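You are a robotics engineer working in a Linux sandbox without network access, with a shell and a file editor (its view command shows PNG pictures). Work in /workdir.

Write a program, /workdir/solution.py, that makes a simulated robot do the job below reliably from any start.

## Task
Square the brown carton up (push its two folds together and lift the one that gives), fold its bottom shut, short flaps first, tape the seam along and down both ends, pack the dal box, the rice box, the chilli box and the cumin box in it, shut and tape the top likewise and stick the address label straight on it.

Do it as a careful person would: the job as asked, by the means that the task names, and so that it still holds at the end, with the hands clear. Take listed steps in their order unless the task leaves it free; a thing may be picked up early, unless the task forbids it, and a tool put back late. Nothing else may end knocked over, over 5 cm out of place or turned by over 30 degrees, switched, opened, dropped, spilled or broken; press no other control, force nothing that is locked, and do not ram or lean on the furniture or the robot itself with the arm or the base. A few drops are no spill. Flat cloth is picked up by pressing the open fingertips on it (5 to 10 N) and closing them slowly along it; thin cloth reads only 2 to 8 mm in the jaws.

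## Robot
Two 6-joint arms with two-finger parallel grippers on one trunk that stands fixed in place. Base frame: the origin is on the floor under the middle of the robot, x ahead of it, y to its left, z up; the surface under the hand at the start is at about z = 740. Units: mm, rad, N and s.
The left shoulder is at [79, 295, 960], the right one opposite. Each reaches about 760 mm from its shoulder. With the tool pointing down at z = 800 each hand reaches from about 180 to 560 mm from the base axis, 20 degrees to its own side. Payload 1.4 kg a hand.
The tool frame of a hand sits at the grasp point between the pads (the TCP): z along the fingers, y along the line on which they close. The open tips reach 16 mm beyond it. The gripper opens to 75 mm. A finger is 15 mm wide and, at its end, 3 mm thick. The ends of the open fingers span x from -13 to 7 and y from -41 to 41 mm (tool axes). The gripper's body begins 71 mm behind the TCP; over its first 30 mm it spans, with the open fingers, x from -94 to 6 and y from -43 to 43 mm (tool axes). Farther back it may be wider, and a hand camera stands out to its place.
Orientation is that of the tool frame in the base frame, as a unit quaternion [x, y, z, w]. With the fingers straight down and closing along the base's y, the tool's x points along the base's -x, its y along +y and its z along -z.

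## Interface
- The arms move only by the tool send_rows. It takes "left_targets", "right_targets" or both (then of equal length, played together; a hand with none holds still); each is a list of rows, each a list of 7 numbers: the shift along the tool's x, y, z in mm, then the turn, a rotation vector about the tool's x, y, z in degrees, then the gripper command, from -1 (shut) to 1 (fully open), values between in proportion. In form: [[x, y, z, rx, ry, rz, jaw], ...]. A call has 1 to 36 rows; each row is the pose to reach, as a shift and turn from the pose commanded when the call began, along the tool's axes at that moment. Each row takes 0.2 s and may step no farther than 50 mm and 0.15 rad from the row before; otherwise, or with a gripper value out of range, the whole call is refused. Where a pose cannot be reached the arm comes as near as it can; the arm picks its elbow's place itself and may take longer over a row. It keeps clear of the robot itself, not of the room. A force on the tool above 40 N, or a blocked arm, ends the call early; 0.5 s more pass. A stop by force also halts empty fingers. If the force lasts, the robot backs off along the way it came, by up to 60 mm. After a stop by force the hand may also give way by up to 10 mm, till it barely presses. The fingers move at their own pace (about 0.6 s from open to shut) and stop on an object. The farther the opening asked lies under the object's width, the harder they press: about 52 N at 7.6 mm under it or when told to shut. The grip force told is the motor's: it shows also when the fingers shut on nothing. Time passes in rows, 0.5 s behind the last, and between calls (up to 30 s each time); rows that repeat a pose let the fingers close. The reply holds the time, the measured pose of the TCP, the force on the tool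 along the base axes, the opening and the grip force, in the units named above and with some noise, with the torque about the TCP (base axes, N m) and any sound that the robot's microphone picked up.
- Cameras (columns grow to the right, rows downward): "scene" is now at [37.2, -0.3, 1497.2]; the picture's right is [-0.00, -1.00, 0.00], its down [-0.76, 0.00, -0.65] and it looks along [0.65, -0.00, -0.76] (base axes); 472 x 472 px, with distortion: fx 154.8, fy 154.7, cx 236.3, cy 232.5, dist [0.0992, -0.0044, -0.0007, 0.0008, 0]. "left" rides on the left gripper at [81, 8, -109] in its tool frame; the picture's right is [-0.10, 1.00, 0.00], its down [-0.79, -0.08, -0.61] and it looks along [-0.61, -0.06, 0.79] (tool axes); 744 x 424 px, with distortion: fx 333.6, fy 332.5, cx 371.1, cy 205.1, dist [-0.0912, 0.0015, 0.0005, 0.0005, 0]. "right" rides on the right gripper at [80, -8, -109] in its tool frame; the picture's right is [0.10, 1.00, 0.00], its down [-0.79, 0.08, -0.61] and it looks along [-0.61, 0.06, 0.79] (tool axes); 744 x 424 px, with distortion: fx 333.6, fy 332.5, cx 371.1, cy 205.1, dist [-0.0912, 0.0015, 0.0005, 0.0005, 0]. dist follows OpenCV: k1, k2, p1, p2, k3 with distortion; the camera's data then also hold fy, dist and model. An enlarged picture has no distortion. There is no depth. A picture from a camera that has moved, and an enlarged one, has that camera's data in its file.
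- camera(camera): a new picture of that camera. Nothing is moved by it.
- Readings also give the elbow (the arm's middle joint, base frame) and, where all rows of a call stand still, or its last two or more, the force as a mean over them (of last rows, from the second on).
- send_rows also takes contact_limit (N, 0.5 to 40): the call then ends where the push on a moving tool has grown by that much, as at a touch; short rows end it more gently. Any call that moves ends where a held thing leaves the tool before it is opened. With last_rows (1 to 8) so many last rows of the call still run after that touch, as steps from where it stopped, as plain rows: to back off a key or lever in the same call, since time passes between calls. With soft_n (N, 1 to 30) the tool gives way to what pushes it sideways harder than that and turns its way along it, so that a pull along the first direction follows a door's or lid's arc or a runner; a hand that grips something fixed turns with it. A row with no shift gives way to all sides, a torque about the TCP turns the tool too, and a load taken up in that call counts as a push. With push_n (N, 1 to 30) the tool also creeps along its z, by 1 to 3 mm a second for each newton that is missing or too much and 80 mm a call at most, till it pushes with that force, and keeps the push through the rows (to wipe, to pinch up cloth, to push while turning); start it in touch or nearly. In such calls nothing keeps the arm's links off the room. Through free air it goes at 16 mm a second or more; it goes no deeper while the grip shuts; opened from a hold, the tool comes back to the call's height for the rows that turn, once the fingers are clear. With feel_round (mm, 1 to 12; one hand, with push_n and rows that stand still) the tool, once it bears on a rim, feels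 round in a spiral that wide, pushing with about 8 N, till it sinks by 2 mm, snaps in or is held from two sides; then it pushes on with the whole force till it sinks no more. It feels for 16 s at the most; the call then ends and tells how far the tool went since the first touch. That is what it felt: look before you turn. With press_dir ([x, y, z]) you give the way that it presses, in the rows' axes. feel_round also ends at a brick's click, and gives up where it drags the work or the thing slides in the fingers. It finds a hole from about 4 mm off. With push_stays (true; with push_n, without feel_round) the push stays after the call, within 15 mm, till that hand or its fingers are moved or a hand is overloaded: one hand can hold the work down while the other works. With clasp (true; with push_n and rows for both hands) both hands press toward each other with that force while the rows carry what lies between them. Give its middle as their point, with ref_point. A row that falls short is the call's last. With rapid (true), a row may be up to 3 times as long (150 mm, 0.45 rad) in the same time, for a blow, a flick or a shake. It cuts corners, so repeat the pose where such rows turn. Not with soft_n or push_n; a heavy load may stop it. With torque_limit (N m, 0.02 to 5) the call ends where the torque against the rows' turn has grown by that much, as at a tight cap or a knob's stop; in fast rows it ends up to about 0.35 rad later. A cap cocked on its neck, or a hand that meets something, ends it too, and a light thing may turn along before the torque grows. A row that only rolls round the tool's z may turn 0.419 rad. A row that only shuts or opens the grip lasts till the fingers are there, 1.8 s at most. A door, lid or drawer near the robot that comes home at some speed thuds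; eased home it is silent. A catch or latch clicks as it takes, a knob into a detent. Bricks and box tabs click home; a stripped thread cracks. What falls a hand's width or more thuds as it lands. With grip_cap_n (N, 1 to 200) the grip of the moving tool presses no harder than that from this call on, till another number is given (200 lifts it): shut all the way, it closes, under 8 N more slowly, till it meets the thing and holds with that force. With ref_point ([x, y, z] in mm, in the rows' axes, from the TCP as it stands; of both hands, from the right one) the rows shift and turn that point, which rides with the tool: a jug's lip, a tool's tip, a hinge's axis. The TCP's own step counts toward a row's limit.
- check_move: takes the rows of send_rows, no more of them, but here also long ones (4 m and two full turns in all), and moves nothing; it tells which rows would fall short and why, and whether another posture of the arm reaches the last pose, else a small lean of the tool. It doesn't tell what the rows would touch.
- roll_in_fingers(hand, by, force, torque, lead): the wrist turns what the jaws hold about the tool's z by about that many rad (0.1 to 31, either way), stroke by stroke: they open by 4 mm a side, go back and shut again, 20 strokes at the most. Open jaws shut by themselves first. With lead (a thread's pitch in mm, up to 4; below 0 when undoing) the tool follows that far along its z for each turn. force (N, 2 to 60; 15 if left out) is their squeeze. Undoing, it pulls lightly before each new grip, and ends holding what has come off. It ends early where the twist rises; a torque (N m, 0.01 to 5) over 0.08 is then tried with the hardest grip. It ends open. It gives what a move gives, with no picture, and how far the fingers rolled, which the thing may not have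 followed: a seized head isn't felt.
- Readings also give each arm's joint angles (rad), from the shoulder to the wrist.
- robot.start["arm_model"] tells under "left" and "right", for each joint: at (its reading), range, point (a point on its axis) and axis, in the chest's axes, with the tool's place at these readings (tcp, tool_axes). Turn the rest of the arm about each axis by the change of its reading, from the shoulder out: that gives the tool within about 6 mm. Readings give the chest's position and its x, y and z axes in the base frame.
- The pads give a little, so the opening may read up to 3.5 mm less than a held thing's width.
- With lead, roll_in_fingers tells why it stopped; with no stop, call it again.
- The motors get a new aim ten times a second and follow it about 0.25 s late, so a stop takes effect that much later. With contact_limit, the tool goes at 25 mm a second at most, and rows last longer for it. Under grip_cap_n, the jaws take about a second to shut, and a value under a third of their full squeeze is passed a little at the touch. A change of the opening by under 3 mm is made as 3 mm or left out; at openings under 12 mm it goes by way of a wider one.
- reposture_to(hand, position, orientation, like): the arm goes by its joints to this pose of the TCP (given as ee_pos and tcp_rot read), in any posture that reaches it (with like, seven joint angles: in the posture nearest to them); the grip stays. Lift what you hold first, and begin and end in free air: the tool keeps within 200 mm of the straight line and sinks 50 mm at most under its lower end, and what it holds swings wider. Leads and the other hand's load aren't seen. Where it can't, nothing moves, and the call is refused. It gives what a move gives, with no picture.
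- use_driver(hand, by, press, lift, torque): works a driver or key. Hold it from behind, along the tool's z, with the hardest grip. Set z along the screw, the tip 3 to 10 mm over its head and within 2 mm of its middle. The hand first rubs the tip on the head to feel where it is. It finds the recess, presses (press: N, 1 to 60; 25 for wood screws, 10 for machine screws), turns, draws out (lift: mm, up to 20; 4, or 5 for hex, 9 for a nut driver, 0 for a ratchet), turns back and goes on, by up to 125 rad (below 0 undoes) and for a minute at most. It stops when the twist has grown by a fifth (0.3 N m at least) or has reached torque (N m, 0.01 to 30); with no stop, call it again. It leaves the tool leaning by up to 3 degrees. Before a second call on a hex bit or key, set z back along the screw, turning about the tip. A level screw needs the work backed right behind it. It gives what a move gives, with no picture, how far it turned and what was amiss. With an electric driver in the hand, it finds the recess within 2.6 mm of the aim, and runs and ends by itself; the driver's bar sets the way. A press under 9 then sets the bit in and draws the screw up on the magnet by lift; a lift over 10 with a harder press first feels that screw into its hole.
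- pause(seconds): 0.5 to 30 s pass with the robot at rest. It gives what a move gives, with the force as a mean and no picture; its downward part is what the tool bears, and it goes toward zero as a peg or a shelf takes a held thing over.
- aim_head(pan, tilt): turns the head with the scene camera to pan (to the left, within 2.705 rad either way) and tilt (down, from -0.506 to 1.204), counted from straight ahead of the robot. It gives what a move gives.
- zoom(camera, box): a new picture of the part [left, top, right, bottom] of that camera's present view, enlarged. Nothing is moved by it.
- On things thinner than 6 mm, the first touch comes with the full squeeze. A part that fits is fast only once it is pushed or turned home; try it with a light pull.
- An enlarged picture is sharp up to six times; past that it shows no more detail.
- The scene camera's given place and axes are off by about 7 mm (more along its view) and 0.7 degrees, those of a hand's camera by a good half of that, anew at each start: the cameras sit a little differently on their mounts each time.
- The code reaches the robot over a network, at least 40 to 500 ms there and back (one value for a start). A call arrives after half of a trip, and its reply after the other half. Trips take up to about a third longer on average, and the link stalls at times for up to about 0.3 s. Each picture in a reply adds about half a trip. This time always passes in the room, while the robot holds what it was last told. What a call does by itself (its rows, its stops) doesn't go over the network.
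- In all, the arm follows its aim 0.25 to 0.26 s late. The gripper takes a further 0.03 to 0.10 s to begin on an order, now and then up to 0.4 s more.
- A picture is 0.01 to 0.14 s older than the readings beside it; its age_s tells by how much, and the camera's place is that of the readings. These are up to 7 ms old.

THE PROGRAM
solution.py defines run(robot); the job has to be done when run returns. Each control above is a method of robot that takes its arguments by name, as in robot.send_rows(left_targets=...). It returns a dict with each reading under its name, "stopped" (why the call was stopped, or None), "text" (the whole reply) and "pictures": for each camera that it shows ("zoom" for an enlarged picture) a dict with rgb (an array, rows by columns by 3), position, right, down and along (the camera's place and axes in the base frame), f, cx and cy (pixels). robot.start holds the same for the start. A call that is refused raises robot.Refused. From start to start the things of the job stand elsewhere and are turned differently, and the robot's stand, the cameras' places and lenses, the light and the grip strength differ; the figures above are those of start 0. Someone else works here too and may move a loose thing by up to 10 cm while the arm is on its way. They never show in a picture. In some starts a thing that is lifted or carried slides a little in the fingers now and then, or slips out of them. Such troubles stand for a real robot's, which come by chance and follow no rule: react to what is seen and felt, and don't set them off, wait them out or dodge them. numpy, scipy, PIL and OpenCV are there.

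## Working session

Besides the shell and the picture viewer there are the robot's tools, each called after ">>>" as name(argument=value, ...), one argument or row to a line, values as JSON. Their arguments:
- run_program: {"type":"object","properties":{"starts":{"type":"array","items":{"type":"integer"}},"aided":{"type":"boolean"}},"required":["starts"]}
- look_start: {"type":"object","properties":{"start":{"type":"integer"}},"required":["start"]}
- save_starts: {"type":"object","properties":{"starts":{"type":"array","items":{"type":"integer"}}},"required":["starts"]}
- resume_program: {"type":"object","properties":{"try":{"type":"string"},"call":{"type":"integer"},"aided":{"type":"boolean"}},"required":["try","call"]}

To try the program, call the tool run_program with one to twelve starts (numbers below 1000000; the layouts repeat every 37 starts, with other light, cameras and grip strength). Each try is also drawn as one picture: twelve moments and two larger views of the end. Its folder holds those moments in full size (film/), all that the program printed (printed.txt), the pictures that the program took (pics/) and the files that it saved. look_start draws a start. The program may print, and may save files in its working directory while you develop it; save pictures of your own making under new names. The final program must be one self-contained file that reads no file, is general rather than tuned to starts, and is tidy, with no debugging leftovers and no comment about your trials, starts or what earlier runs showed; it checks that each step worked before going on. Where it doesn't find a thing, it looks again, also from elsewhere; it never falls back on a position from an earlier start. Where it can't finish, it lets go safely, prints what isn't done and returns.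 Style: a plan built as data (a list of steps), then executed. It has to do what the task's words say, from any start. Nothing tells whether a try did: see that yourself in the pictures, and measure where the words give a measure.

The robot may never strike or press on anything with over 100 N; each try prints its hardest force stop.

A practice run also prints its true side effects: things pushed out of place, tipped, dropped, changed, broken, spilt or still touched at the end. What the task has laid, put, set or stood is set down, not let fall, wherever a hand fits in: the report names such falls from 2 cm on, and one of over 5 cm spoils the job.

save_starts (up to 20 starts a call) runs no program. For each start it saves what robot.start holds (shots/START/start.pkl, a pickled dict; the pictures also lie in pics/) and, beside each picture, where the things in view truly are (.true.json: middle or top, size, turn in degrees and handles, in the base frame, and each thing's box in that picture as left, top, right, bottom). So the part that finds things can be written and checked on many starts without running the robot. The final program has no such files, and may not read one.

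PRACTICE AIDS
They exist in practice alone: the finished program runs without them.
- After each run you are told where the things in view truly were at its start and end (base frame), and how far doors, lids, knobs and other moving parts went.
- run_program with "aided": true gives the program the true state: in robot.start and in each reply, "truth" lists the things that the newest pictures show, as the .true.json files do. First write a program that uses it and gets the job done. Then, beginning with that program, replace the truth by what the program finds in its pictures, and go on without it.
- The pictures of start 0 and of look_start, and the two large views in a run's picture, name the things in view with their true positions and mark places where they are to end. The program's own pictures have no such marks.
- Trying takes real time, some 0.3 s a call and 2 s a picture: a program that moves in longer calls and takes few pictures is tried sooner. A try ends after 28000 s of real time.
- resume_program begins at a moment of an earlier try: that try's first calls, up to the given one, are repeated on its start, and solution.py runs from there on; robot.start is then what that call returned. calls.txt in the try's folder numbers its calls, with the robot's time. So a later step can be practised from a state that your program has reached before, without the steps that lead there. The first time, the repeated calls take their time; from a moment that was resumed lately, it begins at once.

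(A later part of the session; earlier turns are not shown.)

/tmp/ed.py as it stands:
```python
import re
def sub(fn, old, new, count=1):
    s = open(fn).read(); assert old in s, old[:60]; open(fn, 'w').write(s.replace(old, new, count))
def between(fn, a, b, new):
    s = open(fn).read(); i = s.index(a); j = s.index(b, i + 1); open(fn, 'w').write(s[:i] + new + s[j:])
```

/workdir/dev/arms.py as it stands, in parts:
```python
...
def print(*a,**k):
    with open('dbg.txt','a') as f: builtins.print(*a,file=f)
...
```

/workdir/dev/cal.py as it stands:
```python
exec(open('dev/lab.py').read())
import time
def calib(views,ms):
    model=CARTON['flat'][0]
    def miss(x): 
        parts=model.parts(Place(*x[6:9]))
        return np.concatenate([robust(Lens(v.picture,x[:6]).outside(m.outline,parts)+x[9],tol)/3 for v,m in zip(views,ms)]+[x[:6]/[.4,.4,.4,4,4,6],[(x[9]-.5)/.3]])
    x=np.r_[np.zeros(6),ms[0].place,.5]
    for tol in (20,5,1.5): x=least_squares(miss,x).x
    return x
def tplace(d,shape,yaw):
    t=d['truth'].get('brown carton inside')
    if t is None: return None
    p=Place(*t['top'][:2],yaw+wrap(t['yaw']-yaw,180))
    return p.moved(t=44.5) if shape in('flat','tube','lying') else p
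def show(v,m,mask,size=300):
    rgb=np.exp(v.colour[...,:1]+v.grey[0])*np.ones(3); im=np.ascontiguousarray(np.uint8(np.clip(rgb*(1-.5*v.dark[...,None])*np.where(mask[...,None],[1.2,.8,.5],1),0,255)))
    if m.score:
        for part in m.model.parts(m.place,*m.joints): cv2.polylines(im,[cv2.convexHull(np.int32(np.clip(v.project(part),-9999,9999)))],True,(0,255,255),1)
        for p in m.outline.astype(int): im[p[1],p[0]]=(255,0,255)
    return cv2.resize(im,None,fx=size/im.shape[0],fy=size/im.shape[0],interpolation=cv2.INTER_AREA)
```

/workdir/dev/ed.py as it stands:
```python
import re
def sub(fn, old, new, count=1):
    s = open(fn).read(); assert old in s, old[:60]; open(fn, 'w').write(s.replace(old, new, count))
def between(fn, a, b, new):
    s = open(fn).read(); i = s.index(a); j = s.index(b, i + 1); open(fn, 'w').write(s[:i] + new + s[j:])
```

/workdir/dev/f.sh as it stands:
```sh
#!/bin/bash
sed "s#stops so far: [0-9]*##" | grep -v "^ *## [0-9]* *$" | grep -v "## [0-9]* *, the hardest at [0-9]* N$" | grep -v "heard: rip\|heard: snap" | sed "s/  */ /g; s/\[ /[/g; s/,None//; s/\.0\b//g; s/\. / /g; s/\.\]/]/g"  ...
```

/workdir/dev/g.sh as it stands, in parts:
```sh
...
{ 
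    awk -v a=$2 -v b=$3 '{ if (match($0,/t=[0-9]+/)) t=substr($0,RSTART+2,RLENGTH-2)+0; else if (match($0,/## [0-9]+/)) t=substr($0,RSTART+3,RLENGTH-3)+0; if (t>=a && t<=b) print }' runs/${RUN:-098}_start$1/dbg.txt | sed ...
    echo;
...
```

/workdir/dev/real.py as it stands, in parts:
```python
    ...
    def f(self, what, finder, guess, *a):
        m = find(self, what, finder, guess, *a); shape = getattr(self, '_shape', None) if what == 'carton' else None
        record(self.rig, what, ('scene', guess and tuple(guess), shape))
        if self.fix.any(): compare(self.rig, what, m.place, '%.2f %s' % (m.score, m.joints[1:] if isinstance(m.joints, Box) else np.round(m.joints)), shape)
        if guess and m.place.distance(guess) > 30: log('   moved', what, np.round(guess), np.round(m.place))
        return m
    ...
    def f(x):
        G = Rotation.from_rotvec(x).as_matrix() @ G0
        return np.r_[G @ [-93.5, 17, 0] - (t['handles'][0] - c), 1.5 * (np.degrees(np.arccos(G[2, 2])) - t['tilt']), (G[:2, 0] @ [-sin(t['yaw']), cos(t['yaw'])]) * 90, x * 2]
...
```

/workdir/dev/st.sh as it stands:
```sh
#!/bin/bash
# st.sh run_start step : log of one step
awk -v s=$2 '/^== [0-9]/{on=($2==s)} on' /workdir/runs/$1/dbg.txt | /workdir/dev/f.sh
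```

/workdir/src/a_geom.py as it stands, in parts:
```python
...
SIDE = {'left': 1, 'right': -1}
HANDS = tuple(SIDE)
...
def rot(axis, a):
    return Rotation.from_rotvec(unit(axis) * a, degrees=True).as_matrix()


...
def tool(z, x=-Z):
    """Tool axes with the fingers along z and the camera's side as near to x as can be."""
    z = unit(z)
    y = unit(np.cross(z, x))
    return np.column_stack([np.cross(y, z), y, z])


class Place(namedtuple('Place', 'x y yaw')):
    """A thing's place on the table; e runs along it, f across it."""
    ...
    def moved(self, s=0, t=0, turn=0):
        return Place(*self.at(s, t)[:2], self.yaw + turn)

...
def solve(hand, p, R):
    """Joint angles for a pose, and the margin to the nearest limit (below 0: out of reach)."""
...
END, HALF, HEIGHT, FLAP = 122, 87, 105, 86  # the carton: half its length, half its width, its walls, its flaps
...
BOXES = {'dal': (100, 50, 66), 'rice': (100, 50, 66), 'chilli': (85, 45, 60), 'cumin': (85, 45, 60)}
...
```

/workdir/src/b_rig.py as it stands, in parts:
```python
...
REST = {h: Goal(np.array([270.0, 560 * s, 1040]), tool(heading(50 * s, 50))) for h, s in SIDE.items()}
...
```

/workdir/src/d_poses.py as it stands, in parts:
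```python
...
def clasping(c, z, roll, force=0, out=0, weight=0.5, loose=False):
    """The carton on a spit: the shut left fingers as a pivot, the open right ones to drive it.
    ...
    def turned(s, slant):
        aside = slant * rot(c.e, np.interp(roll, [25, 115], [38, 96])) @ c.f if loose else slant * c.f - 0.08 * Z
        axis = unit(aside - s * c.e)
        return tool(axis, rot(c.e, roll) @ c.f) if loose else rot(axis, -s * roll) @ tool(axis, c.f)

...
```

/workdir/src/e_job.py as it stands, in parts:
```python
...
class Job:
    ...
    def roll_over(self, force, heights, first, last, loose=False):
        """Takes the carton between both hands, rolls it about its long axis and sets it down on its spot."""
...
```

>>> run_program(
  starts=[8,25,26,29,33,35,20,21,23],
  aided=true,
)

```text
start 8: the program ran to its end; ended at 695 s after 269 calls; force stops 0; side effects: none; picture: runs/104_start8/film.png
truly, at the start (base frame, mm): dal box middle [301.0, 288.0, 773.0], turned 130.0 degrees; brown carton inside top [387.0, -68.0, 828.0], turned -110.0 degrees; rice box middle [463.0, 294.0, 773.0], turned 166.0 degrees; chilli box middle [427.0, 196.0, 770.0], turned -178.0 degrees; cumin box middle [611.0, 290.0, 770.0], turned 94.0 degrees; address label middle [668.0, -422.0, 815.0], turned -106.0 degrees; brown carton front bottom flap middle [340.0, -51.0, 742.0], turned to 0.0 degrees (shut 90.0, open 0.0); brown carton left bottom flap middle [356.0, -20.0, 749.0], turned to 0.0 degrees (shut 90.0, open 0.0); brown carton back bottom flap middle [283.0, -211.0, 752.0], turned to 0.0 degrees (shut 90.0, open 0.0); brown carton left wall middle [441.0, -50.0, 749.0], turned to 2.0 degrees (shut 90.0, open 0.0); brown carton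 back wall middle [372.0, -243.0, 752.0], turned to 178.0 degrees (shut 90.0, open 0.0); brown carton left top flap middle [525.0, -80.0, 749.0], turned to 0.0 degrees (shut 90.0, open 0.0); brown carton front top flap middle [517.0, -115.0, 742.0], turned to 0.0 degrees (shut 90.0, open 0.0); brown carton back top flap middle [460.0, -275.0, 752.0], turned to 0.0 degrees (shut 90.0, open 0.0)
truly, at the end (base frame, mm): brown carton middle [526.0, -17.0, 876.0], turned -142.0 degrees; dal box middle [324.0, 421.0, 773.0], turned -179.0 degrees; brown carton inside top [579.0, -86.0, 921.0], turned -142.0 degrees; rice box middle [463.0, 424.0, 773.0], turned -179.0 degrees; chilli box middle [574.0, 429.0, 770.0], turned 74.0 degrees; cumin box middle [640.0, 261.0, 770.0], turned 96.0 degrees; address label middle [668.0, -422.0, 815.0], turned -106.0 degrees; red tape gun middle [351.0, -537.0, 769.0], turned -114.0 degrees; brown carton right bottom flap middle [479.0, -163.0, 966.0], turned to 2.9 degrees (shut 90.0, open 0.0)
truly, parts that move: brown carton front bottom flap turns from 90 (shut) to 0 (open) degrees: 0 at the start, -2.7 to 2.2 on the way, -2.7 at the end; brown carton left bottom flap turns from 90 (shut) to 0 (open) degrees: 0 at the start, 0 to 54 on the way, 52.7 at the end; brown carton back bottom flap turns from 90 (shut) to 0 (open) degrees: 0 at the start, -7.7 to 2.4 on the way, 0.5 at the end; brown carton left wall turns from 90 (shut) to 0 (open) degrees: 2 at the start, 2 to 135 on the way, 85.3 at the end; brown carton back wall turns from 90 (shut) to 0 (open) degrees: 178 at the start, 45 to 178 on the way, 94.7 at the end; brown carton left top flap turns from 90 (shut) to 0 (open) degrees: 0 at the start, 0 to 1.5 on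 the way, 1.5 at the end; brown carton front top flap turns from 90 (shut) to 0 (open) degrees: 0 at the start, -4 to 11.5 on the way, 5.6 at the end; brown carton back top flap turns from 90 (shut) to 0 (open) degrees: 0 at the start, -0.7 to 3.7 on the way, 1.6 at the end

start 25: the program ran to its end; ended at 951 s after 380 calls; force stops 0; side effects: none; picture: runs/104_start25/film.png
truly, at the start (base frame, mm): brown carton middle [438.0, -41.0, 742.0], turned -81.0 degrees; dal box middle [375.0, 174.0, 773.0], turned -19.0 degrees; brown carton inside top [394.0, -48.0, 828.0], turned -81.0 degrees; rice box middle [448.0, 335.0, 773.0], turned 40.0 degrees; chilli box middle [571.0, 164.0, 770.0], turned 79.0 degrees; cumin box middle [575.0, 357.0, 770.0], turned -51.0 degrees; address label middle [759.0, -388.0, 815.0], turned -89.0 degrees; brown carton left bottom flap middle [344.0, -20.0, 749.0], turned to 0.0 degrees (shut 90.0, open 0.0); brown carton front bottom flap middle [346.0, -56.0, 742.0], turned to 0.0 degrees (shut 90.0, open 0.0); brown carton left wall middle [433.0, -6.0, 749.0], turned to 2.0 degrees (shut 90.0, open 0.0); brown carton back bottom flap middle [373.0, -223.0, 752.0], turned to 0.0 degrees (shut 90.0, open 0.0); brown carton back wall middle [465.0, -208.0, 752.0], turned to 178.0 degrees (shut 90.0, open 0.0); brown carton left top flap middle [521.0, 9.0, 749.0], turned to 0.0 degrees (shut 90.0, open 0.0); brown carton front top flap middle [531.0, -26.0, 742.0], turned to 0.0 degrees (shut 90.0, open 0.0); brown carton back top flap middle [558.0, -193.0, 752.0], turned to 0.0 degrees (shut 90.0, open 0.0)
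truly, at the end (base frame, mm): brown carton middle [376.0, 27.0, 876.0], turned -86.0 degrees; dal box middle [660.0, 244.0, 773.0], turned 91.0 degrees; brown carton inside top [462.0, 33.0, 921.0], turned -86.0 degrees; rice box middle [502.0, 420.0, 773.0], turned 1.0 degrees; chilli box middle [604.0, 349.0, 770.0], turned -89.0 degrees; cumin box middle [385.0, 420.0, 770.0], turned -180.0 degrees; address label middle [759.0, -388.0, 815.0], turned -90.0 degrees; red tape gun middle [642.0, -476.0, 789.0], turned -116.0 degrees
truly, parts that move: brown carton left bottom flap turns from 90 (shut) to 0 (open) degrees: 0 at the start, 0 to 152 on the way, 92.3 at the end; brown carton front bottom flap turns from 90 (shut) to 0 (open) degrees: 0 at the start, -1.5 to 90.4 on the way, 90.4 at the end; brown carton left wall turns from 90 (shut) to 0 (open) degrees: 2 at the start, 2 to 135 on the way, 88.4 at the end; brown carton back bottom flap turns from 90 (shut) to 0 (open) degrees: 0 at the start, -1.4 to 90.4 on the way, 90.4 at the end; brown carton back wall turns from 90 (shut) to 0 (open) degrees: 178 at the start, 45 to 178 on the way, 91.6 at the end; brown carton left top flap turns from 90 (shut) to 0 (open) degrees: 0 at the start, 0 to 0 on the way, 0 at the end; brown carton front top flap turns from 90 (shut) to 0 (open) degrees: 0 at the start, -0.6 to 7.8 on the way, -0.6 at the end; brown carton back top flap turns from 90 (shut) to 0 (open) degrees: 0 at the start, -0.1 to 2.5 on the way, 1.7 at the end

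start 26: the program ran to its end; ended at 1478 s after 641 calls; force stops 0; side effects: none; picture: runs/104_start26/film.png
truly, at the start (base frame, mm): brown carton middle [352.0, 103.0, 742.0], turned -82.0 degrees; dal box middle [282.0, 501.0, 773.0], turned -117.0 degrees; brown carton inside top [308.0, 96.0, 828.0], turned -82.0 degrees; rice box middle [425.0, 438.0, 773.0], turned 58.0 degrees; chilli box middle [336.0, 292.0, 770.0], turned -137.0 degrees; cumin box middle [556.0, 479.0, 770.0], turned 89.0 degrees; address label middle [601.0, -256.0, 815.0], turned -82.0 degrees; brown carton front bottom flap middle [259.0, 90.0, 742.0], turned to 0.0 degrees (shut 90.0, open 0.0); brown carton left bottom flap middle [258.0, 125.0, 749.0], turned to 0.0 degrees (shut 90.0, open 0.0); brown carton back bottom flap middle [283.0, -79.0, 752.0], turned to 0.0 degrees (shut 90.0, open 0.0); brown carton left wall middle [347.0, 137.0, 749.0], turned to 2.0 degrees (shut 90.0, open 0.0); brown carton back wall middle [376.0, -66.0, 752.0], turned to 178.0 degrees (shut 90.0, open 0.0); brown carton front top flap middle [445.0, 115.0, 742.0], turned to 0.0 degrees (shut 90.0, open 0.0); brown carton left top flap middle [436.0, 150.0, 749.0], turned to 0.0 degrees (shut 90.0, open 0.0); brown carton back top flap middle [469.0, -53.0, 752.0], turned to 0.0 degrees (shut 90.0, open 0.0); red tape gun middle [375.0, -252.0, 769.0], turned 8.0 degrees
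truly, at the end (base frame, mm): brown carton middle [482.0, 48.0, 792.0], turned -83.0 degrees; cumin box middle [432.0, 110.0, 777.0], turned 97.0 degrees; address label middle [354.0, 43.0, 845.0], turned 6.0 degrees; red tape gun middle [383.0, -255.0, 769.0], turned 8.0 degrees
truly, parts that move: brown carton front bottom flap turns from 90 (shut) to 0 (open) degrees: 0 at the start, 0 to 90.3 on the way, 90 at the end; brown carton left bottom flap turns from 90 (shut) to 0 (open) degrees: 0 at the start, 0 to 149.8 on the way, 89.7 at the end; brown carton back bottom flap turns from 90 (shut) to 0 (open) degrees: 0 at the start, 0 to 90.3 on the way, 90 at the end; brown carton left wall turns from 90 (shut) to 0 (open) degrees: 2 at the start, 2 to 135 on the way, 88.8 at the end; brown carton back wall turns from 90 (shut) to 0 (open) degrees: 178 at the start, 45 to 178 on the way, 91.2 at the end; brown carton front top flap turns from 90 (shut) to 0 (open) degrees: 0 at the start, -2.8 to 90.3 on the way, 90.2 at the end; brown carton left top flap turns from 90 (shut) to 0 (open) degrees: 0 at the start, 0 to 100.9 on the way, 89.9 at the end; brown carton back top flap turns from 90 (shut) to 0 (open) degrees: 0 at the start, -1.3 to 90.3 on the way, 90.2 at the end

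start 29: the program ran to its end; ended at 2363 s after 1024 calls; force stops 0; side effects: none; picture: runs/104_start29/film.png
truly, at the start (base frame, mm): brown carton middle [347.0, -82.0, 742.0], turned -78.0 degrees; dal box middle [283.0, 152.0, 773.0], turned 83.0 degrees; brown carton inside top [303.0, -91.0, 828.0], turned -78.0 degrees; rice box middle [444.0, 226.0, 773.0], turned 147.0 degrees; chilli box middle [585.0, -62.0, 770.0], turned 77.0 degrees; cumin box middle [563.0, 324.0, 770.0], turned -123.0 degrees; address label middle [674.0, -425.0, 815.0], turned -106.0 degrees; brown carton left bottom flap middle [252.0, -66.0, 749.0], turned to 0.0 degrees (shut 90.0, open 0.0); brown carton front bottom flap middle [255.0, -101.0, 742.0], turned to 0.0 degrees (shut 90.0, open 0.0); brown carton left wall middle [339.0, -47.0, 749.0], turned to 2.0 degrees (shut 90.0, open 0.0); brown carton back bottom flap middle [290.0, -267.0, 752.0], turned to 0.0 degrees (shut 90.0, open 0.0); brown carton back wall middle [382.0, -248.0, 752.0], turned to 178.0 degrees (shut 90.0, open 0.0); brown carton left top flap middle [427.0, -29.0, 749.0], turned to 0.0 degrees (shut 90.0, open 0.0); brown carton front top flap middle [439.0, -62.0, 742.0], turned to 0.0 degrees (shut 90.0, open 0.0); brown carton back top flap middle [474.0, -228.0, 752.0], turned to 0.0 degrees (shut 90.0, open 0.0)
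truly, at the end (base frame, mm): brown carton middle [525.0, -37.0, 792.0], turned -100.0 degrees; cumin box middle [496.0, 30.0, 777.0], turned 80.0 degrees; address label middle [399.0, 0.0, 845.0], turned -9.0 degrees; red tape gun middle [440.0, -557.0, 769.0], turned -3.0 degrees
truly, parts that move: brown carton left bottom flap turns from 90 (shut) to 0 (open) degrees: 0 at the start, 0 to 150.8 on the way, 89.7 at the end; brown carton front bottom flap turns from 90 (shut) to 0 (open) degrees: 0 at the start, 0 to 90.4 on the way, 90 at the end; brown carton left wall turns from 90 (shut) to 0 (open) degrees: 2 at the start, 2 to 133.7 on the way, 88.8 at the end; brown carton back bottom flap turns from 90 (shut) to 0 (open) degrees: 0 at the start, 0 to 90.3 on the way, 90 at the end; brown carton back wall turns from 90 (shut) to 0 (open) degrees: 178 at the start, 46.3 to 178 on the way, 91.2 at the end; brown carton left top flap turns from 90 (shut) to 0 (open) degrees: 0 at the start, 0 to 100.8 on the way, 89.9 at the end; brown carton front top flap turns from 90 (shut) to 0 (open) degrees: 0 at the start, -6.5 to 90.3 on the way, 90.2 at the end; brown carton back top flap turns from 90 (shut) to 0 (open) degrees: 0 at the start, -4.3 to 90.3 on the way, 90.2 at the end

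start 33: the program ran to its end; ended at 3498 s after 1306 calls; force stops 0; side effects: none; picture: runs/104_start33/film.png
truly, at the start (base frame, mm): dal box middle [494.0, 254.0, 773.0], turned 152.0 degrees; brown carton inside top [342.0, 68.0, 828.0], turned -88.0 degrees; rice box middle [387.0, 364.0, 773.0], turned 5.0 degrees; chilli box middle [367.0, 256.0, 770.0], turned -18.0 degrees; cumin box middle [630.0, 235.0, 770.0], turned 179.0 degrees; address label middle [587.0, -345.0, 815.0], turned -90.0 degrees; brown carton back bottom flap middle [298.0, -103.0, 752.0], turned to 0.0 degrees (shut 90.0, open 0.0); brown carton front bottom flap middle [293.0, 67.0, 742.0], turned to 0.0 degrees (shut 90.0, open 0.0); brown carton back wall middle [392.0, -100.0, 752.0], turned to 178.0 degrees (shut 90.0, open 0.0); brown carton left bottom flap middle [296.0, 102.0, 749.0], turned to 0.0 degrees (shut 90.0, open 0.0); brown carton left wall middle [385.0, 105.0, 749.0], turned to 2.0 degrees (shut 90.0, open 0.0); brown carton back top flap middle [485.0, -97.0, 752.0], turned to 0.0 degrees (shut 90.0, open 0.0); brown carton front top flap middle [480.0, 72.0, 742.0], turned to 0.0 degrees (shut 90.0, open 0.0); brown carton left top flap middle [475.0, 107.0, 749.0], turned to 0.0 degrees (shut 90.0, open 0.0)
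truly, at the end (base frame, mm): cumin box middle [499.0, 39.0, 777.0], turned -103.0 degrees; address label middle [400.0, -6.0, 845.0], turned -8.0 degrees; red tape gun middle [389.0, -454.0, 769.0], turned 15.0 degrees
truly, parts that move: brown carton back bottom flap turns from 90 (shut) to 0 (open) degrees: 0 at the start, -1.5 to 90.5 on the way, 90 at the end; brown carton front bottom flap turns from 90 (shut) to 0 (open) degrees: 0 at the start, -1.5 to 90.5 on the way, 90 at the end; brown carton back wall turns from 90 (shut) to 0 (open) degrees: 178 at the start, 45 to 178 on the way, 90.4 at the end; brown carton left bottom flap turns from 90 (shut) to 0 (open) degrees: 0 at the start, 0 to 152.8 on the way, 89.7 at the end; brown carton left wall turns from 90 (shut) to 0 (open) degrees: 2 at the start, 2 to 135 on the way, 89.6 at the end; brown carton back top flap turns from 90 (shut) to 0 (open) degrees: 0 at the start, -3.2 to 90.3 on the way, 90.2 at the end; brown carton front top flap turns from 90 (shut) to 0 (open) degrees: 0 at the start, -4.1 to 90.3 on the way, 90.2 at the end; brown carton left top flap turns from 90 (shut) to 0 (open) degrees: 0 at the start, -1.5 to 109 on the way, 89.9 at the end

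start 35: the program ran to its end; ended at 1694 s after 717 calls; force stops 0; side effects: none; picture: runs/104_start35/film.png
truly, at the start (base frame, mm): brown carton middle [374.0, 56.0, 742.0], turned -90.0 degrees; dal box middle [282.0, 452.0, 773.0], turned -47.0 degrees; brown carton inside top [330.0, 56.0, 828.0], turned -90.0 degrees; rice box middle [350.0, 308.0, 773.0], turned -90.0 degrees; chilli box middle [430.0, 413.0, 770.0], turned 104.0 degrees; cumin box middle [258.0, 331.0, 770.0], turned 116.0 degrees; address label middle [587.0, -245.0, 815.0], turned -90.0 degrees; brown carton front bottom flap middle [281.0, 56.0, 742.0], turned to 0.0 degrees (shut 90.0, open 0.0); brown carton left bottom flap middle [285.0, 91.0, 749.0], turned to 0.0 degrees (shut 90.0, open 0.0); brown carton back bottom flap middle [280.0, -114.0, 752.0], turned to 0.0 degrees (shut 90.0, open 0.0); brown carton left wall middle [375.0, 91.0, 749.0], turned to 2.0 degrees (shut 90.0, open 0.0); brown carton back wall middle [373.0, -114.0, 752.0], turned to 178.0 degrees (shut 90.0, open 0.0); brown carton left top flap middle [464.0, 90.0, 749.0], turned to 0.0 degrees (shut 90.0, open 0.0); brown carton front top flap middle [468.0, 55.0, 742.0], turned to 0.0 degrees (shut 90.0, open 0.0); brown carton back top flap middle [467.0, -115.0, 752.0], turned to 0.0 degrees (shut 90.0, open 0.0); red tape gun middle [391.0, -361.0, 769.0], turned 10.0 degrees
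truly, at the end (base frame, mm): brown carton middle [512.0, 15.0, 792.0], turned -91.0 degrees; cumin box middle [476.0, 91.0, 777.0], turned -92.0 degrees; address label middle [383.0, 25.0, 845.0], turned -1.0 degrees; red tape gun middle [397.0, -370.0, 769.0], turned 7.0 degrees
truly, parts that move: brown carton front bottom flap turns from 90 (shut) to 0 (open) degrees: 0 at the start, -1.5 to 90.3 on the way, 90 at the end; brown carton left bottom flap turns from 90 (shut) to 0 (open) degrees: 0 at the start, 0 to 149.2 on the way, 89.7 at the end; brown carton back bottom flap turns from 90 (shut) to 0 (open) degrees: 0 at the start, -1.5 to 90.3 on the way, 90 at the end; brown carton left wall turns from 90 (shut) to 0 (open) degrees: 2 at the start, 2 to 135 on the way, 88.8 at the end; brown carton back wall turns from 90 (shut) to 0 (open) degrees: 178 at the start, 45 to 178 on the way, 91.2 at the end; brown carton left top flap turns from 90 (shut) to 0 (open) degrees: 0 at the start, -1.5 to 102.5 on the way, 89.9 at the end; brown carton front top flap turns from 90 (shut) to 0 (open) degrees: 0 at the start, -2 to 90.3 on the way, 90.2 at the end; brown carton back top flap turns from 90 (shut) to 0 (open) degrees: 0 at the start, -2.4 to 90.3 on the way, 90.2 at the end

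start 20: the program ran to its end; ended at 341 s after 173 calls; force stops 0; side effects: none; picture: runs/104_start20/film.png
truly, at the start (base frame, mm): dal box middle [292.0, 272.0, 773.0], turned -93.0 degrees; brown carton inside top [385.0, 90.0, 828.0], turned -122.0 degrees; rice box middle [362.0, 409.0, 773.0], turned 165.0 degrees; chilli box middle [222.0, 157.0, 770.0], turned 97.0 degrees; cumin box middle [649.0, 224.0, 770.0], turned 166.0 degrees; address label middle [647.0, -373.0, 815.0], turned -84.0 degrees; brown carton left bottom flap middle [365.0, 144.0, 749.0], turned to 0.0 degrees (shut 90.0, open 0.0); brown carton back bottom flap middle [253.0, -28.0, 752.0], turned to 0.0 degrees (shut 90.0, open 0.0); brown carton front bottom flap middle [343.0, 116.0, 742.0], turned to 0.0 degrees (shut 90.0, open 0.0); brown carton back wall middle [332.0, -78.0, 752.0], turned to 178.0 degrees (shut 90.0, open 0.0); brown carton left wall middle [441.0, 96.0, 749.0], turned to 2.0 degrees (shut 90.0, open 0.0); brown carton back top flap middle [412.0, -127.0, 752.0], turned to 0.0 degrees (shut 90.0, open 0.0); brown carton left top flap middle [517.0, 48.0, 749.0], turned to 0.0 degrees (shut 90.0, open 0.0); brown carton front top flap middle [502.0, 17.0, 742.0], turned to 0.0 degrees (shut 90.0, open 0.0)
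truly, at the end (base frame, mm): brown carton middle [440.0, 72.0, 742.0], turned -88.0 degrees; dal box middle [579.0, 387.0, 773.0], turned -95.0 degrees; rice box middle [360.0, 458.0, 773.0], turned 174.0 degrees; chilli box middle [222.0, 157.0, 770.0], turned 97.0 degrees; cumin box middle [481.0, 481.0, 770.0], turned 173.0 degrees; address label middle [647.0, -373.0, 815.0], turned -84.0 degrees; red tape gun middle [406.0, -449.0, 769.0], turned 37.0 degrees; brown carton left bottom flap middle [346.0, 184.0, 829.0], turned to -0.0 degrees (shut 90.0, open 0.0)
truly, parts that move: brown carton left bottom flap turns from 90 (shut) to 0 (open) degrees: 0 at the start, 0 to 0 on the way, -0 at the end; brown carton back bottom flap turns from 90 (shut) to 0 (open) degrees: 0 at the start, 0 to 0 on the way, 0 at the end; brown carton front bottom flap turns from 90 (shut) to 0 (open) degrees: 0 at the start, 0 to 0 on the way, 0 at the end; brown carton back wall turns from 90 (shut) to 0 (open) degrees: 178 at the start, 45 to 178 on the way, 94.7 at the end; brown carton left wall turns from 90 (shut) to 0 (open) degrees: 2 at the start, 2 to 135 on the way, 85.3 at the end; brown carton back top flap turns from 90 (shut) to 0 (open) degrees: 0 at the start, 0 to 0 on the way, 0 at the end; brown carton left top flap turns from 90 (shut) to 0 (open) degrees: 0 at the start, 0 to 0 on the way, -0 at the end; brown carton front top flap turns from 90 (shut) to 0 (open) degrees: 0 at the start, 0 to 0 on the way, 0 at the end

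start 21: the program ran to its end; ended at 1770 s after 662 calls; force stops 0; side effects: none; picture: runs/104_start21/film.png
truly, at the start (base frame, mm): brown carton middle [379.0, -53.0, 742.0], turned -73.0 degrees; dal box middle [441.0, 184.0, 773.0], turned 80.0 degrees; brown carton inside top [336.0, -66.0, 828.0], turned -73.0 degrees; rice box middle [329.0, 320.0, 773.0], turned -81.0 degrees; chilli box middle [588.0, 160.0, 770.0], turned 129.0 degrees; cumin box middle [651.0, 277.0, 770.0], turned -158.0 degrees; address label middle [688.0, -366.0, 815.0], turned -92.0 degrees; brown carton front bottom flap middle [289.0, -80.0, 742.0], turned to 0.0 degrees (shut 90.0, open 0.0); brown carton left bottom flap middle [283.0, -45.0, 749.0], turned to 0.0 degrees (shut 90.0, open 0.0); brown carton left wall middle [369.0, -19.0, 749.0], turned to 2.0 degrees (shut 90.0, open 0.0); brown carton back bottom flap middle [338.0, -243.0, 752.0], turned to 0.0 degrees (shut 90.0, open 0.0); brown carton back wall middle [427.0, -216.0, 752.0], turned to 178.0 degrees (shut 90.0, open 0.0); brown carton left top flap middle [455.0, 6.0, 749.0], turned to 0.0 degrees (shut 90.0, open 0.0); brown carton front top flap middle [469.0, -26.0, 742.0], turned to 0.0 degrees (shut 90.0, open 0.0); brown carton back top flap middle [517.0, -189.0, 752.0], turned to 0.0 degrees (shut 90.0, open 0.0)
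truly, at the end (base frame, mm): cumin box middle [470.0, 89.0, 777.0], turned -94.0 degrees; address label middle [388.0, 47.0, 846.0], turned 0.0 degrees; red tape gun middle [366.0, -550.0, 769.0], turned 13.0 degrees
truly, parts that move: brown carton front bottom flap turns from 90 (shut) to 0 (open) degrees: 0 at the start, -1.2 to 90.4 on the way, 90 at the end; brown carton left bottom flap turns from 90 (shut) to 0 (open) degrees: 0 at the start, 0 to 153.6 on the way, 89.7 at the end; brown carton left wall turns from 90 (shut) to 0 (open) degrees: 2 at the start, 2 to 135 on the way, 88.9 at the end; brown carton back bottom flap turns from 90 (shut) to 0 (open) degrees: 0 at the start, -1.3 to 90.3 on the way, 90 at the end; brown carton back wall turns from 90 (shut) to 0 (open) degrees: 178 at the start, 45 to 178 on the way, 91.1 at the end; brown carton left top flap turns from 90 (shut) to 0 (open) degrees: 0 at the start, -4.8 to 97.9 on the way, 89.7 at the end; brown carton front top flap turns from 90 (shut) to 0 (open) degrees: 0 at the start, -0.9 to 90.3 on the way, 89.9 at the end; brown carton back top flap turns from 90 (shut) to 0 (open) degrees: 0 at the start, -3.9 to 90.3 on the way, 89.4 at the end

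start 23: the program ran to its end; ended at 1258 s after 502 calls; force stops 1, the hardest at 57 N; side effects: none; picture: runs/104_start23/film.png
truly, at the start (base frame, mm): brown carton middle [343.0, -65.0, 742.0], turned -84.0 degrees; dal box middle [634.0, 53.0, 773.0], turned -44.0 degrees; brown carton inside top [299.0, -70.0, 828.0], turned -84.0 degrees; rice box middle [358.0, 160.0, 773.0], turned -99.0 degrees; chilli box middle [465.0, 150.0, 770.0], turned -63.0 degrees; cumin box middle [657.0, 227.0, 770.0], turned -11.0 degrees; address label middle [642.0, -473.0, 815.0], turned -90.0 degrees; brown carton back wall middle [362.0, -234.0, 752.0], turned to 178.0 degrees (shut 90.0, open 0.0); brown carton back bottom flap middle [269.0, -244.0, 752.0], turned to 0.0 degrees (shut 90.0, open 0.0); brown carton back top flap middle [455.0, -223.0, 752.0], turned to 0.0 degrees (shut 90.0, open 0.0); brown carton front bottom flap middle [250.0, -75.0, 742.0], turned to 0.0 degrees (shut 90.0, open 0.0); brown carton left wall middle [339.0, -30.0, 749.0], turned to 2.0 degrees (shut 90.0, open 0.0); brown carton front top flap middle [437.0, -54.0, 742.0], turned to 0.0 degrees (shut 90.0, open 0.0); brown carton left bottom flap middle [250.0, -40.0, 749.0], turned to 0.0 degrees (shut 90.0, open 0.0); brown carton left top flap middle [429.0, -20.0, 749.0], turned to 0.0 degrees (shut 90.0, open 0.0); red tape gun middle [439.0, -510.0, 769.0], turned -6.0 degrees
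truly, at the end (base frame, mm): brown carton middle [416.0, 92.0, 792.0], turned 42.0 degrees; dal box middle [503.0, 68.0, 780.0], turned -138.0 degrees; brown carton inside top [474.0, 27.0, 748.0], turned 42.0 degrees; rice box middle [471.0, 105.0, 780.0], turned -138.0 degrees; cumin box middle [377.0, 25.0, 777.0], turned -138.0 degrees; address label middle [642.0, -473.0, 815.0], turned -90.0 degrees; red tape gun middle [333.0, -577.0, 769.0], turned -113.0 degrees
truly, parts that move: brown carton back wall turns from 90 (shut) to 0 (open) degrees: 178 at the start, 45 to 178 on the way, 90.9 at the end; brown carton back bottom flap turns from 90 (shut) to 0 (open) degrees: 0 at the start, -2.1 to 90.4 on the way, 90 at the end; brown carton back top flap turns from 90 (shut) to 0 (open) degrees: 0 at the start, -1.5 to 4.6 on the way, 1.1 at the end; brown carton front bottom flap turns from 90 (shut) to 0 (open) degrees: 0 at the start, -2.4 to 90.4 on the way, 90 at the end; brown carton left wall turns from 90 (shut) to 0 (open) degrees: 2 at the start, 2 to 135 on the way, 89.1 at the end; brown carton front top flap turns from 90 (shut) to 0 (open) degrees: 0 at the start, -167.1 to 6.9 on the way, -141.5 at the end; brown carton left bottom flap turns from 90 (shut) to 0 (open) degrees: 0 at the start, 0 to 150.2 on the way, 89.7 at the end; brown carton left top flap turns from 90 (shut) to 0 (open) degrees: 0 at the start, -0.9 to 107.8 on the way, 63.9 at the end
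```

```bash
cd /workdir; python3 dev/sum.py 104 110 | head -70
```

```text
8 -> 6 0:?cumin 2:mv-cartonx2 2:nogive 5:?carton 5:shear-15 6:mv-cartonx2 6:STOP@481 6:T:stopped in row 36 (right han
20 -> 4 1:?cumin 1:?rice 1:?dal 2:syncx2 4:reachx15 4:T:the hands have missed the ends of the cartonx3 4:syncx6
21 -> END 1:?chilli 3:?tapex2 5:?carton 6:?cartonx2 7:?tapex2 10:?tapex2 13:?dal 13:leant@915 14:?rice 15:?chilli 16:?cu
23 -> 18 5:?carton 5:shear-12 8:mv-carton 18:T:the long flaps are not down 18:?cartonx2 18:mv-cartonx2 18:STOP@1236 18:
25 -> 7 0:?dal 1:slipL@100 1:?dal 5:?carton 5:shear-16 7:STOP@599 7:sync 7:srchx12 7:T:cannot find the tape gunx3
26 -> END 6:?carton 13:leant@741 13:leant@743 20:mv-carton
29 -> END 1:mv-cumin 3:?tapex4 3:mv-tape 6:?carton 7:?tapex3 7:mv-carton 7:bare [-104 110] 7:?cartonx3 10:?tapex8 10:mv-
33 -> END 2:?tape 6:?carton 7:?tape 7:?carton 9:?carton 10:?cartonx2 10:?tape 11:?cartonx27 11:?tapex16 11:bare [-110 11
35 -> END 2:mv-carton 8:mv-carton 10:?tape 16:?cuminx2 18:STOP@1114 18:T:stopped in row 27 (left hand): the arm was bl 1
```

```bash
cd /workdir; echo 8; (W=160 dev/st.sh 104_start8 5; W=160 dev/st.sh 104_start8 6) | grep -v "search\|reach" | head -14; echo 20; W=160 dev/st.sh 104_start20 4 | grep -v "^ *##" | head -6; W=160 dev/st.sh 104_start20 2 | tail -2; grep "== spot" runs/104_start20/dbg.txt
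```

```text
8
== 5 fold the short flaps of the bottom call 177 t=399
 ?eye carton stand 0.96 [-1 1 2 0 -15] [428 24 100] err [-23 0 0]
shear -15 t=399 i:([424,47,921],-80)
span 179 t=409 l tip[413 111 974] e[9 9 7] F[-1 4 2] g0 | r tip[451 -64 986] e[17 -10 18] F[1 -6 5] g0 i:([427,39,921],-79) lbf:42.9 rbf:15.7
short t=428 l tip[399 136 864] e[0 -1 1] F[0 0 1] g0 | r tip[445 -89 866] e[0 2 1] F[1 -1 0] g0 i:([412,136,921],-77) lbf:54
== 6 fold the long flaps of the bottom call 185 t=439
 moved carton [428 24 100] [416 141 103]
long t=464 l tip[372 118 921] e[30 -20 51] F[-12 4 17] g0 | r tip[550 138 969] e[37 -12 -3] F[8 -1 0] g0 i:([470,138,921],-90) lw:93 lbf:53.8 rbf:2.6 ftf:-4 btf
 ## 481 stopped in row 36 (right hand): the arm was blocked (hand on something
STOP pic 197 goal {'l': [358, 135, 914], 'r': [449, 90, 830]} t=481 l tip[364 124 912] e[0 0 0] F[0 0 -1] g0 | r tip[547 112 1047] e[0 0 0] F[-4 -3 2] g0 i:([45
>> Trouble: a move ended early: stopped in row 36 (right hand): the arm was blocked (hand on something outside); the commanded pose is now the measured one
 !! resync right [8 -1 21]
 ?eye carton bottom ajar 0.95 [-4 7 89 89 -3] [468 141 78] err [-2 11 1]
long t=527 l tip[409 127 916] e[21 -16 41] F[-8 3 12] g0 | r tip[591 95 972] e[31 -14 0] F[5 -1 1] g0 i:([519,117,921],-102) lbf:53.8 rbf:2.5 bbf:2.4 btf:3.5
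20
== 4 stand the carton bottom up call 122 t=213
lag [1 -2 2] t=223 l tip[432 192 829] e[4 17 -7] F[1 5 -1] g0 | r tip[455 -52 829] e[2 -16 -8] F[0 -4 0] g0 i:([395,71,828],-88) lw:85.4
 !! reach left 1 5 [444 262 868] [-20 34 122 33 12 174] -56.5 ['stand_up:1457', 'roll_over:1440', 'move:213']
clasped t=241 l tip[444 247 888] e[25 76 48] F[0 0 0] g0 | r tip[449 -75 887] e[17 -46 52] F[0 -2 2] g64 i:([395,71,828],-88) lw:85.3
>> Trouble: the hands have missed the ends of the carton
 !! resync right [-37 -15 71]
bent t=175 l tip[444 351 900] e[-1 0 0] F[-1 0 0] g0 | r tip[436 81 870] e[6 15 27] F[-2 0 5] g0 i:([388,78,828],-92) lw:135
raised 93 t=183 i:([388,79,828],-92) lw:93.5
== spot [444.  68.  97.] flat [441.  93.  92.] park [ 360. -500.   38.]
```

```bash
cd /workdir; sed -n '/^def solve/,/^def loaded/p' src/a_geom.py; grep -n "^LOW\|^HIGH\|^ARM\|^JOINT" -A1 src/a_geom.py; cat > /tmp/t7.py <<'E'
exec(open('dev/cal.py').read())
for c in (Place(440,72,92),Place(444,68,97),Place(449,27,91)):
    print(c)
    for z,roll,out in ((899,25,60),(829,25,25),(829,25,0),(920,25,0),(920,55,0),(920,85,0),(920,115,0),(877,115,25)):
        g=clasping(c,z,roll,0,out,loose=True); print('  ',z,roll,out,*[(np.round(solve(h,*g[h][:2])[0]).astype(int).tolist(),round(solve(h,*g[h][:2])[1]),round(np.degrees(np.arccos(abs(g[h].R[:,2]@c.e))))) for h in HANDS])
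E
python3 /tmp/t7.py
```

```text
def solve(hand, p, R):
    """Joint angles for a pose, and the margin to the nearest limit (below 0: out of reach)."""
    s = SIDE[hand]
    wrist = p - R @ WRIST_TO_TCP - arm_base(hand)
    M = rot(Z, bearing(wrist)).T @ R
    pitch = wrap(np.degrees(np.arctan2(M[0, 2], M[2, 2])) - 135) + 135
    bend = -np.degrees(np.arcsin(np.clip(M[1, 2], -1, 1)))
    roll = bearing(((rot(Y, pitch) @ rot(X, bend)).T @ M)[:, 0])
    r, z = np.hypot(*wrist[:2]) - 20 - LINK * sin(pitch), wrist[2] - LINK * cos(pitch)
    span = np.hypot(r, z)
    elbow = np.degrees(np.arccos(np.clip((span ** 2 - UPPER ** 2 - FORE ** 2) / (2 * UPPER * FORE), -1, 1)))
    lift = np.degrees(np.arctan2(r, z) - np.arctan2(FORE * sin(elbow), UPPER + FORE * cos(elbow)))
    q = np.array([-s * bearing(wrist), lift, elbow + KINK, pitch - lift - elbow - KINK, 90 - s * bend, -s * roll])
    return q, min((q - LOW).min(), (HIGH - q).min(), (UPPER + FORE - span) / 2)


Goal = namedtuple('Goal', 'p R gap', defaults=[None])


def loaded(hand, p, R, loads, gap=None):
89:LOW = np.degrees([-2.583, -1.535, 0.035, -1.535, 0.035, -2.059])
90:HIGH = np.degrees([3.019, 2.059, 3.054, 1.535, 3.106, 2.059])
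91-UPPER, FORE, KINK, LINK = 264.0, 252.25, 13.76, 73.9
Place(x=440, y=72, yaw=92)
   899 25 60 ([-22, 50, 97, 86, 15, 116], 1, 12) ([2, 28, 135, -36, 9, -101], 7, 9)
   829 25 25 ([-11, 27, 148, -35, 24, -116], 2, 31) ([8, 50, 132, -73, 11, -84], 9, 6)
   829 25 0 ([-6, 29, 150, -45, 26, -111], 7, 30) ([12, 52, 131, -79, 15, -79], 9, 6)
   920 25 0 ([-6, 5, 146, -17, 26, -111], 7, 30) ([12, 30, 135, -61, 15, -79], 13, 6)
   920 55 0 ([-9, 15, 122, 28, 18, -111], 7, 21) ([11, 27, 129, -45, 13, -56], 11, 6)
   920 85 0 ([-9, 30, 100, 64, 15, -110], 8, 15) ([11, 28, 120, -29, 11, -34], 9, 6)
   920 115 0 ([-8, 40, 83, 81, 19, -89], 7, 18) ([10, 33, 111, -16, 9, -12], 7, 6)
   877 115 25 ([-11, 46, 83, 81, 22, -95], 7, 19) ([7, 39, 104, 11, 9, -38], 7, 9)
Place(x=444, y=68, yaw=97)
   899 25 60 ([-17, 6, 149, -13, 24, -116], 1, 31) ([3, 24, 130, -20, 18, -111], 7, 20)
   829 25 25 ([-11, 30, 152, -48, 22, -111], 7, 25) ([7, 46, 125, -42, 9, -104], 7, 10)
   829 25 0 ([-10, 37, 145, -47, 12, -111], 7, 14) ([10, 50, 124, -58, 9, -91], 7, 7)
   920 25 0 ([-10, 13, 144, -22, 12, -111], 7, 14) ([10, 31, 126, -41, 9, -91], 7, 7)
   920 55 0 ([-10, 17, 127, 20, 9, -108], 7, 11) ([10, 29, 117, -14, 9, -76], 7, 7)
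   920 85 0 ([-10, 26, 110, 49, 9, -100], 7, 10) ([10, 33, 102, 13, 9, -63], 7, 8)
   920 115 0 ([-10, 38, 94, 73, 9, -90], 7, 9) ([10, 43, 84, 42, 9, -53], 7, 9)
   877 115 25 ([-14, 47, 91, 81, 12, -103], 7, 10) ([7, 52, 77, 59, 9, -73], 7, 9)
Place(x=449, y=27, yaw=91)
   899 25 60 ([-9, 11, 143, -16, 25, -116], 1, 31) ([-2, 19, 138, -23, 18, -111], 7, 21)
   829 25 25 ([-5, 33, 143, -42, 20, -111], 7, 23) ([1, 44, 133, -49, 10, -103], 8, 10)
   829 25 0 ([-3, 40, 136, -41, 11, -110], 8, 12) ([5, 49, 132, -66, 9, -90], 7, 6)
   920 25 0 ([-3, 19, 136, -20, 11, -110], 8, 12) ([5, 27, 134, -47, 9, -90], 7, 6)
   920 55 0 ([-3, 22, 119, 19, 9, -105], 7, 10) ([4, 24, 126, -21, 9, -74], 7, 7)
   920 85 0 ([-3, 31, 102, 48, 9, -96], 7, 10) ([4, 27, 113, 6, 9, -61], 7, 8)
   920 115 0 ([-3, 43, 84, 74, 9, -86], 7, 9) ([4, 36, 96, 34, 9, -50], 7, 9)
   877 115 25 ([-7, 50, 81, 80, 13, -97], 8, 11) ([1, 45, 89, 52, 9, -72], 7, 9)
```

```bash
cd /workdir; cat > dev/reach.py <<'E'
exec(open('dev/cal.py').read())
import glob,re
log=grep=record=lambda *a,**k:None
class Dry(Rig):
    def __init__(self): self.aim={h:REST[h]._replace(gap=70) for h in HANDS}; self.worst={h:(99,) for h in HANDS}; self.heard='rip'; self.n=0
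    def pose(self,h): return self.aim[h].p,self.aim[h].R
    def gap(self,h): return self.aim[h].gap
    def call(self,*a,**k): pass
    def send(self,rows,o):
        self.n+=1
        for h in rows[0]:
            last=solve(h,*self.aim[h][:2])[0]
            for r in rows:
                q,m=solve(h,*r[h][:2]); m=min(m,40-np.abs(q-last).max()); last=q
                self.worst[h]=min(self.worst[h],(round(m),self.n))
        self.aim.update(rows[-1])
def dry(c,spot,f):
    job=Job.__new__(Job); job.rig=Dry(); job.carton,job.spot=c,spot; job.boxes=dict(BOXES); job.heavy_end=1
    try: f(job)
    except Trouble: pass
    return job.rig.worst
SPOTS=sorted({tuple(map(float,re.search(r'== spot \[([^\]]*)\]',t).group(1).split())) for t in (open(f).read() for f in glob.glob('runs/*/dbg.txt') if f[5:8]>='086') if '== spot' in t})
SPOTS=[Place(*s) for s in SPOTS]
OFFS=[(0,0,0),(22,0,-5),(22,0,5),(-22,0,5),(-22,0,-5),(0,22,-5),(0,22,5),(0,-22,5),(0,-22,-5)]
def table(name,f,offs=OFFS):
    print(name)
    for sp in SPOTS:
        W=[dry(sp.moved(*o),sp,f) for o in offs]; bad=[(o,w) for o,w in zip(offs,W) if min(x[0] for x in w.values())<0]
        if bad: print('  ',tuple(map(int,sp)),len(bad),bad[0][0],min((w[h],h[0]) for o,w in bad for h in HANDS))
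E
cat > /tmp/t8.py <<'E'
exec(open('dev/reach.py').read())
print([tuple(map(int,s)) for s in SPOTS])
END_=END
import types
def nochk(f):
    def g(job):
        job.rig.tip=lambda h: np.array([0,SIDE[h]*END,0.]); f(job)
    return g
table('stand',nochk(lambda j:j.roll_over(8,(829,920,877),25,115,loose=True)))
table('again',nochk(lambda j:j.roll_over(8,(877,890,877),115,115,loose=True)),[(0,0,0),(0,0,10),(0,20,13),(0,-20,13),(0,0,-10),(20,0,-10)])
table('flip',nochk(lambda j:j.roll_over(10,(855,908,814),8,188)))
E
python3 /tmp/t8.py
```

```text
[(407, 49, 95), (408, 37, 93), (419, 25, 91), (420, 13, 89), (428, 39, 93), (444, 68, 97), (446, 54, 95), (448, 41, 93), (449, -27, 83), (449, 27, 91), (450, -14, 85)]
stand
   (407, 49, 95) 2 (22, 0, -5) ((-286, 3), 'l')
   (408, 37, 93) 2 (22, 0, -5) ((-293, 2), 'l')
   (419, 25, 91) 1 (22, 0, -5) ((-293, 2), 'l')
   (420, 13, 89) 1 (22, 0, -5) ((-293, 2), 'l')
   (428, 39, 93) 2 (22, 0, -5) ((-293, 2), 'l')
   (444, 68, 97) 2 (22, 0, -5) ((-294, 2), 'l')
   (446, 54, 95) 2 (22, 0, -5) ((-293, 2), 'l')
   (448, 41, 93) 1 (22, 0, -5) ((-293, 2), 'l')
   (449, 27, 91) 1 (22, 0, -5) ((-299, 2), 'l')
again
flip
```

```bash
cd /workdir; for L in 40 50; do cp src/d_poses.py /tmp/d_poses.py; python3 - <<E
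exec(open('dev/ed.py').read())
sub('src/d_poses.py',"return tool(axis, rot(c.e, roll) @ c.f) if loose","return tool(axis, rot(c.e, max(roll, $L * s)) @ c.f) if loose")
E
echo L=$L; python3 /tmp/t8.py | sed -n '/^stand/,/^again/p'; cp /tmp/d_poses.py src/d_poses.py; done
```

```text
L=40
stand
again
L=50
stand
again
```

```bash
cd /workdir; echo 25; W=150 dev/st.sh 104_start25 7 | sed -E 's/l tip[^|]*\| r tip/r/' | grep -v "^ search\|^ feel\|roller" | head -12;  echo 23; W=175 dev/st.sh 104_start23 18 | grep -v "search\|reach" | head -16
```

```text
25
== 7 tape one end and half the seam of the bottom call 185 t=482
touch t=525 r[486 -36 1161] e[0 2 -11] F[0 0 -3] g22 i:([458,30,921],-82) lbf:92.6 rbf:94.1 ftf:5.2
side t=535 r[588 2 1120] e[4 0 -30] F[3 1 -4] g22 i:([454,30,921],-82) lbf:92.6 rbf:94.1 ftf:7.8
feel t=548 r[482 -109 1116] e[6 -29 -53] F[-1 -5 -4] g22 i:([458,30,921],-82) lbf:92.6 rbf:94.1 ft
wall t=550 r[483 -107 1092] e[6 -33 -52] F[1 -4 -3] g22 i:([458,30,921],-82) lbf:92.6 rbf:94.1 ft
wall t=555 r[485 -104 1144] e[9 -29 -65] F[0 -4 -6] g22 i:([458,30,921],-82) lbf:92.6 rbf:94.1 ftf
top t=581 r[478 -83 1158] e[1 3 35] F[-1 0 3] g22 i:([459,31,921],-82) lbf:92.6 rbf:94.1 ftf:4.5
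mid t=589 r[465 64 1156] e[2 -9 30] F[0 -2 3] g22 i:([459,31,921],-82) lbf:92.6 rbf:94.1 ftf:4.5
 ## 599 heard: thud stopped in row 17 (right hand): the held thing left the to
taped t=607 l tip[451 83 933] e[-2 2 -5] F[-1 0 0] g70 i:([460,31,921],-82) lbf:92.6 rbf:94.1
 end 58
 !! resync left [-6 -2 8]
23
== 18 fold the long flaps of the top call 412 t=991
near 10 t=999 l tip[395 24 930] e[-3 -1 -1] F[0 -1 -1] g0 | r tip[463 39 822] e[68 43 95] F[2 -3 20] g0 i:([445,-32,748],84) ltf:100.1 rtf:106.9
near 40 t=1004 l tip[424 27 903] e[7 -5 17] F[-1 0 2] g0 | r tip[462 39 822] e[71 43 95] F[2 -3 18] g0 i:([445,-32,748],84) ltf:100.2 rtf:106.9
drawn t=1014 l tip[420 21 902] e[7 -1 10] F[0 1 2] g0 | r tip[450 -179 945] e[-1 0 -5] F[-1 1 -1] g0 i:([445,-32,748],84) ltf:64.4 rtf:64
long t=1032 l tip[415 19 862] e[49 -31 79] F[-5 11 29] g0 | r tip[541 8 887] e[-3 -1 -1] F[2 0 0] g0 i:([430,-15,748],87) ltf:64.4 rtf:64 ftf:3.2
far t=1048 l tip[337 -42 849] e[0 -7 19] F[-4 4 6] g0 | r tip[519 -48 927] e[98 0 140] F[1 -10 26] g0 i:([392,-64,748],88) ltf:64.3 rtf:64.1 ftf:-69.8 btf:3.1
held t=1063 l tip[379 9 818] e[65 -45 69] F[-1 1 16] g70 | r tip[517 -46 926] e[97 2 139] F[1 -10 27] g0 i:([391,-63,748],89) ltf:64.3 rtf:106.6 ftf:-38.1 btf:3.5
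held t=1076 l tip[385 9 818] e[67 -44 70] F[-1 0 15] g70 | r tip[517 -45 926] e[96 3 139] F[0 -9 26] g0 i:([391,-63,748],89) ltf:64.3 rtf:106.6 ftf:-38.1 btf:3.7
held t=1089 l tip[387 9 817] e[68 -44 70] F[0 2 15] g70 | r tip[517 -45 926] e[96 3 139] F[0 -10 27] g0 i:([391,-63,748],89) ltf:64.3 rtf:106.7 ftf:-38.1 btf:3.9
>> Trouble: the long flaps are not down
 ?eye carton top ajar 0.96 [58 9 89 89 0] [380 -64 84] err [5 8 0]
shoved t=1128 l tip[377 -43 840] e[-3 -7 10] F[-4 2 5] g0 i:([453,-77,748],81) ltf:64.2 rtf:64 ftf:-63.9
 moved carton [444 -71 84] [367 -69 78]
lag [-8 8 -15] t=1156 l tip[426 88 799] e[-16 24 -20] F[-4 6 0] g0 | r tip[488 -155 827] e[16 -41 -12] F[1 -8 -2] g0 i:([426,-51,748],110) ltf:64.2 rtf:63.9
lag [-0 1 -7] t=1158 l tip[435 97 790] e[-15 29 -20] F[-4 8 0] g0 | r tip[463 -150 828] e[12 -42 -19] F[2 -9 -2] g0 i:([417,-40,748],102) ltf:64.2 rtf:63.9
lag [1 -1 -1] t=1159 l tip[447 99 786] e[-11 34 -19] F[-2 9 0] g0 | r tip[449 -149 829] e[6 -45 -25] F[1 -9 -1] g0 i:([414,-35,748],96) ltf:64.2 rtf:63.9
```

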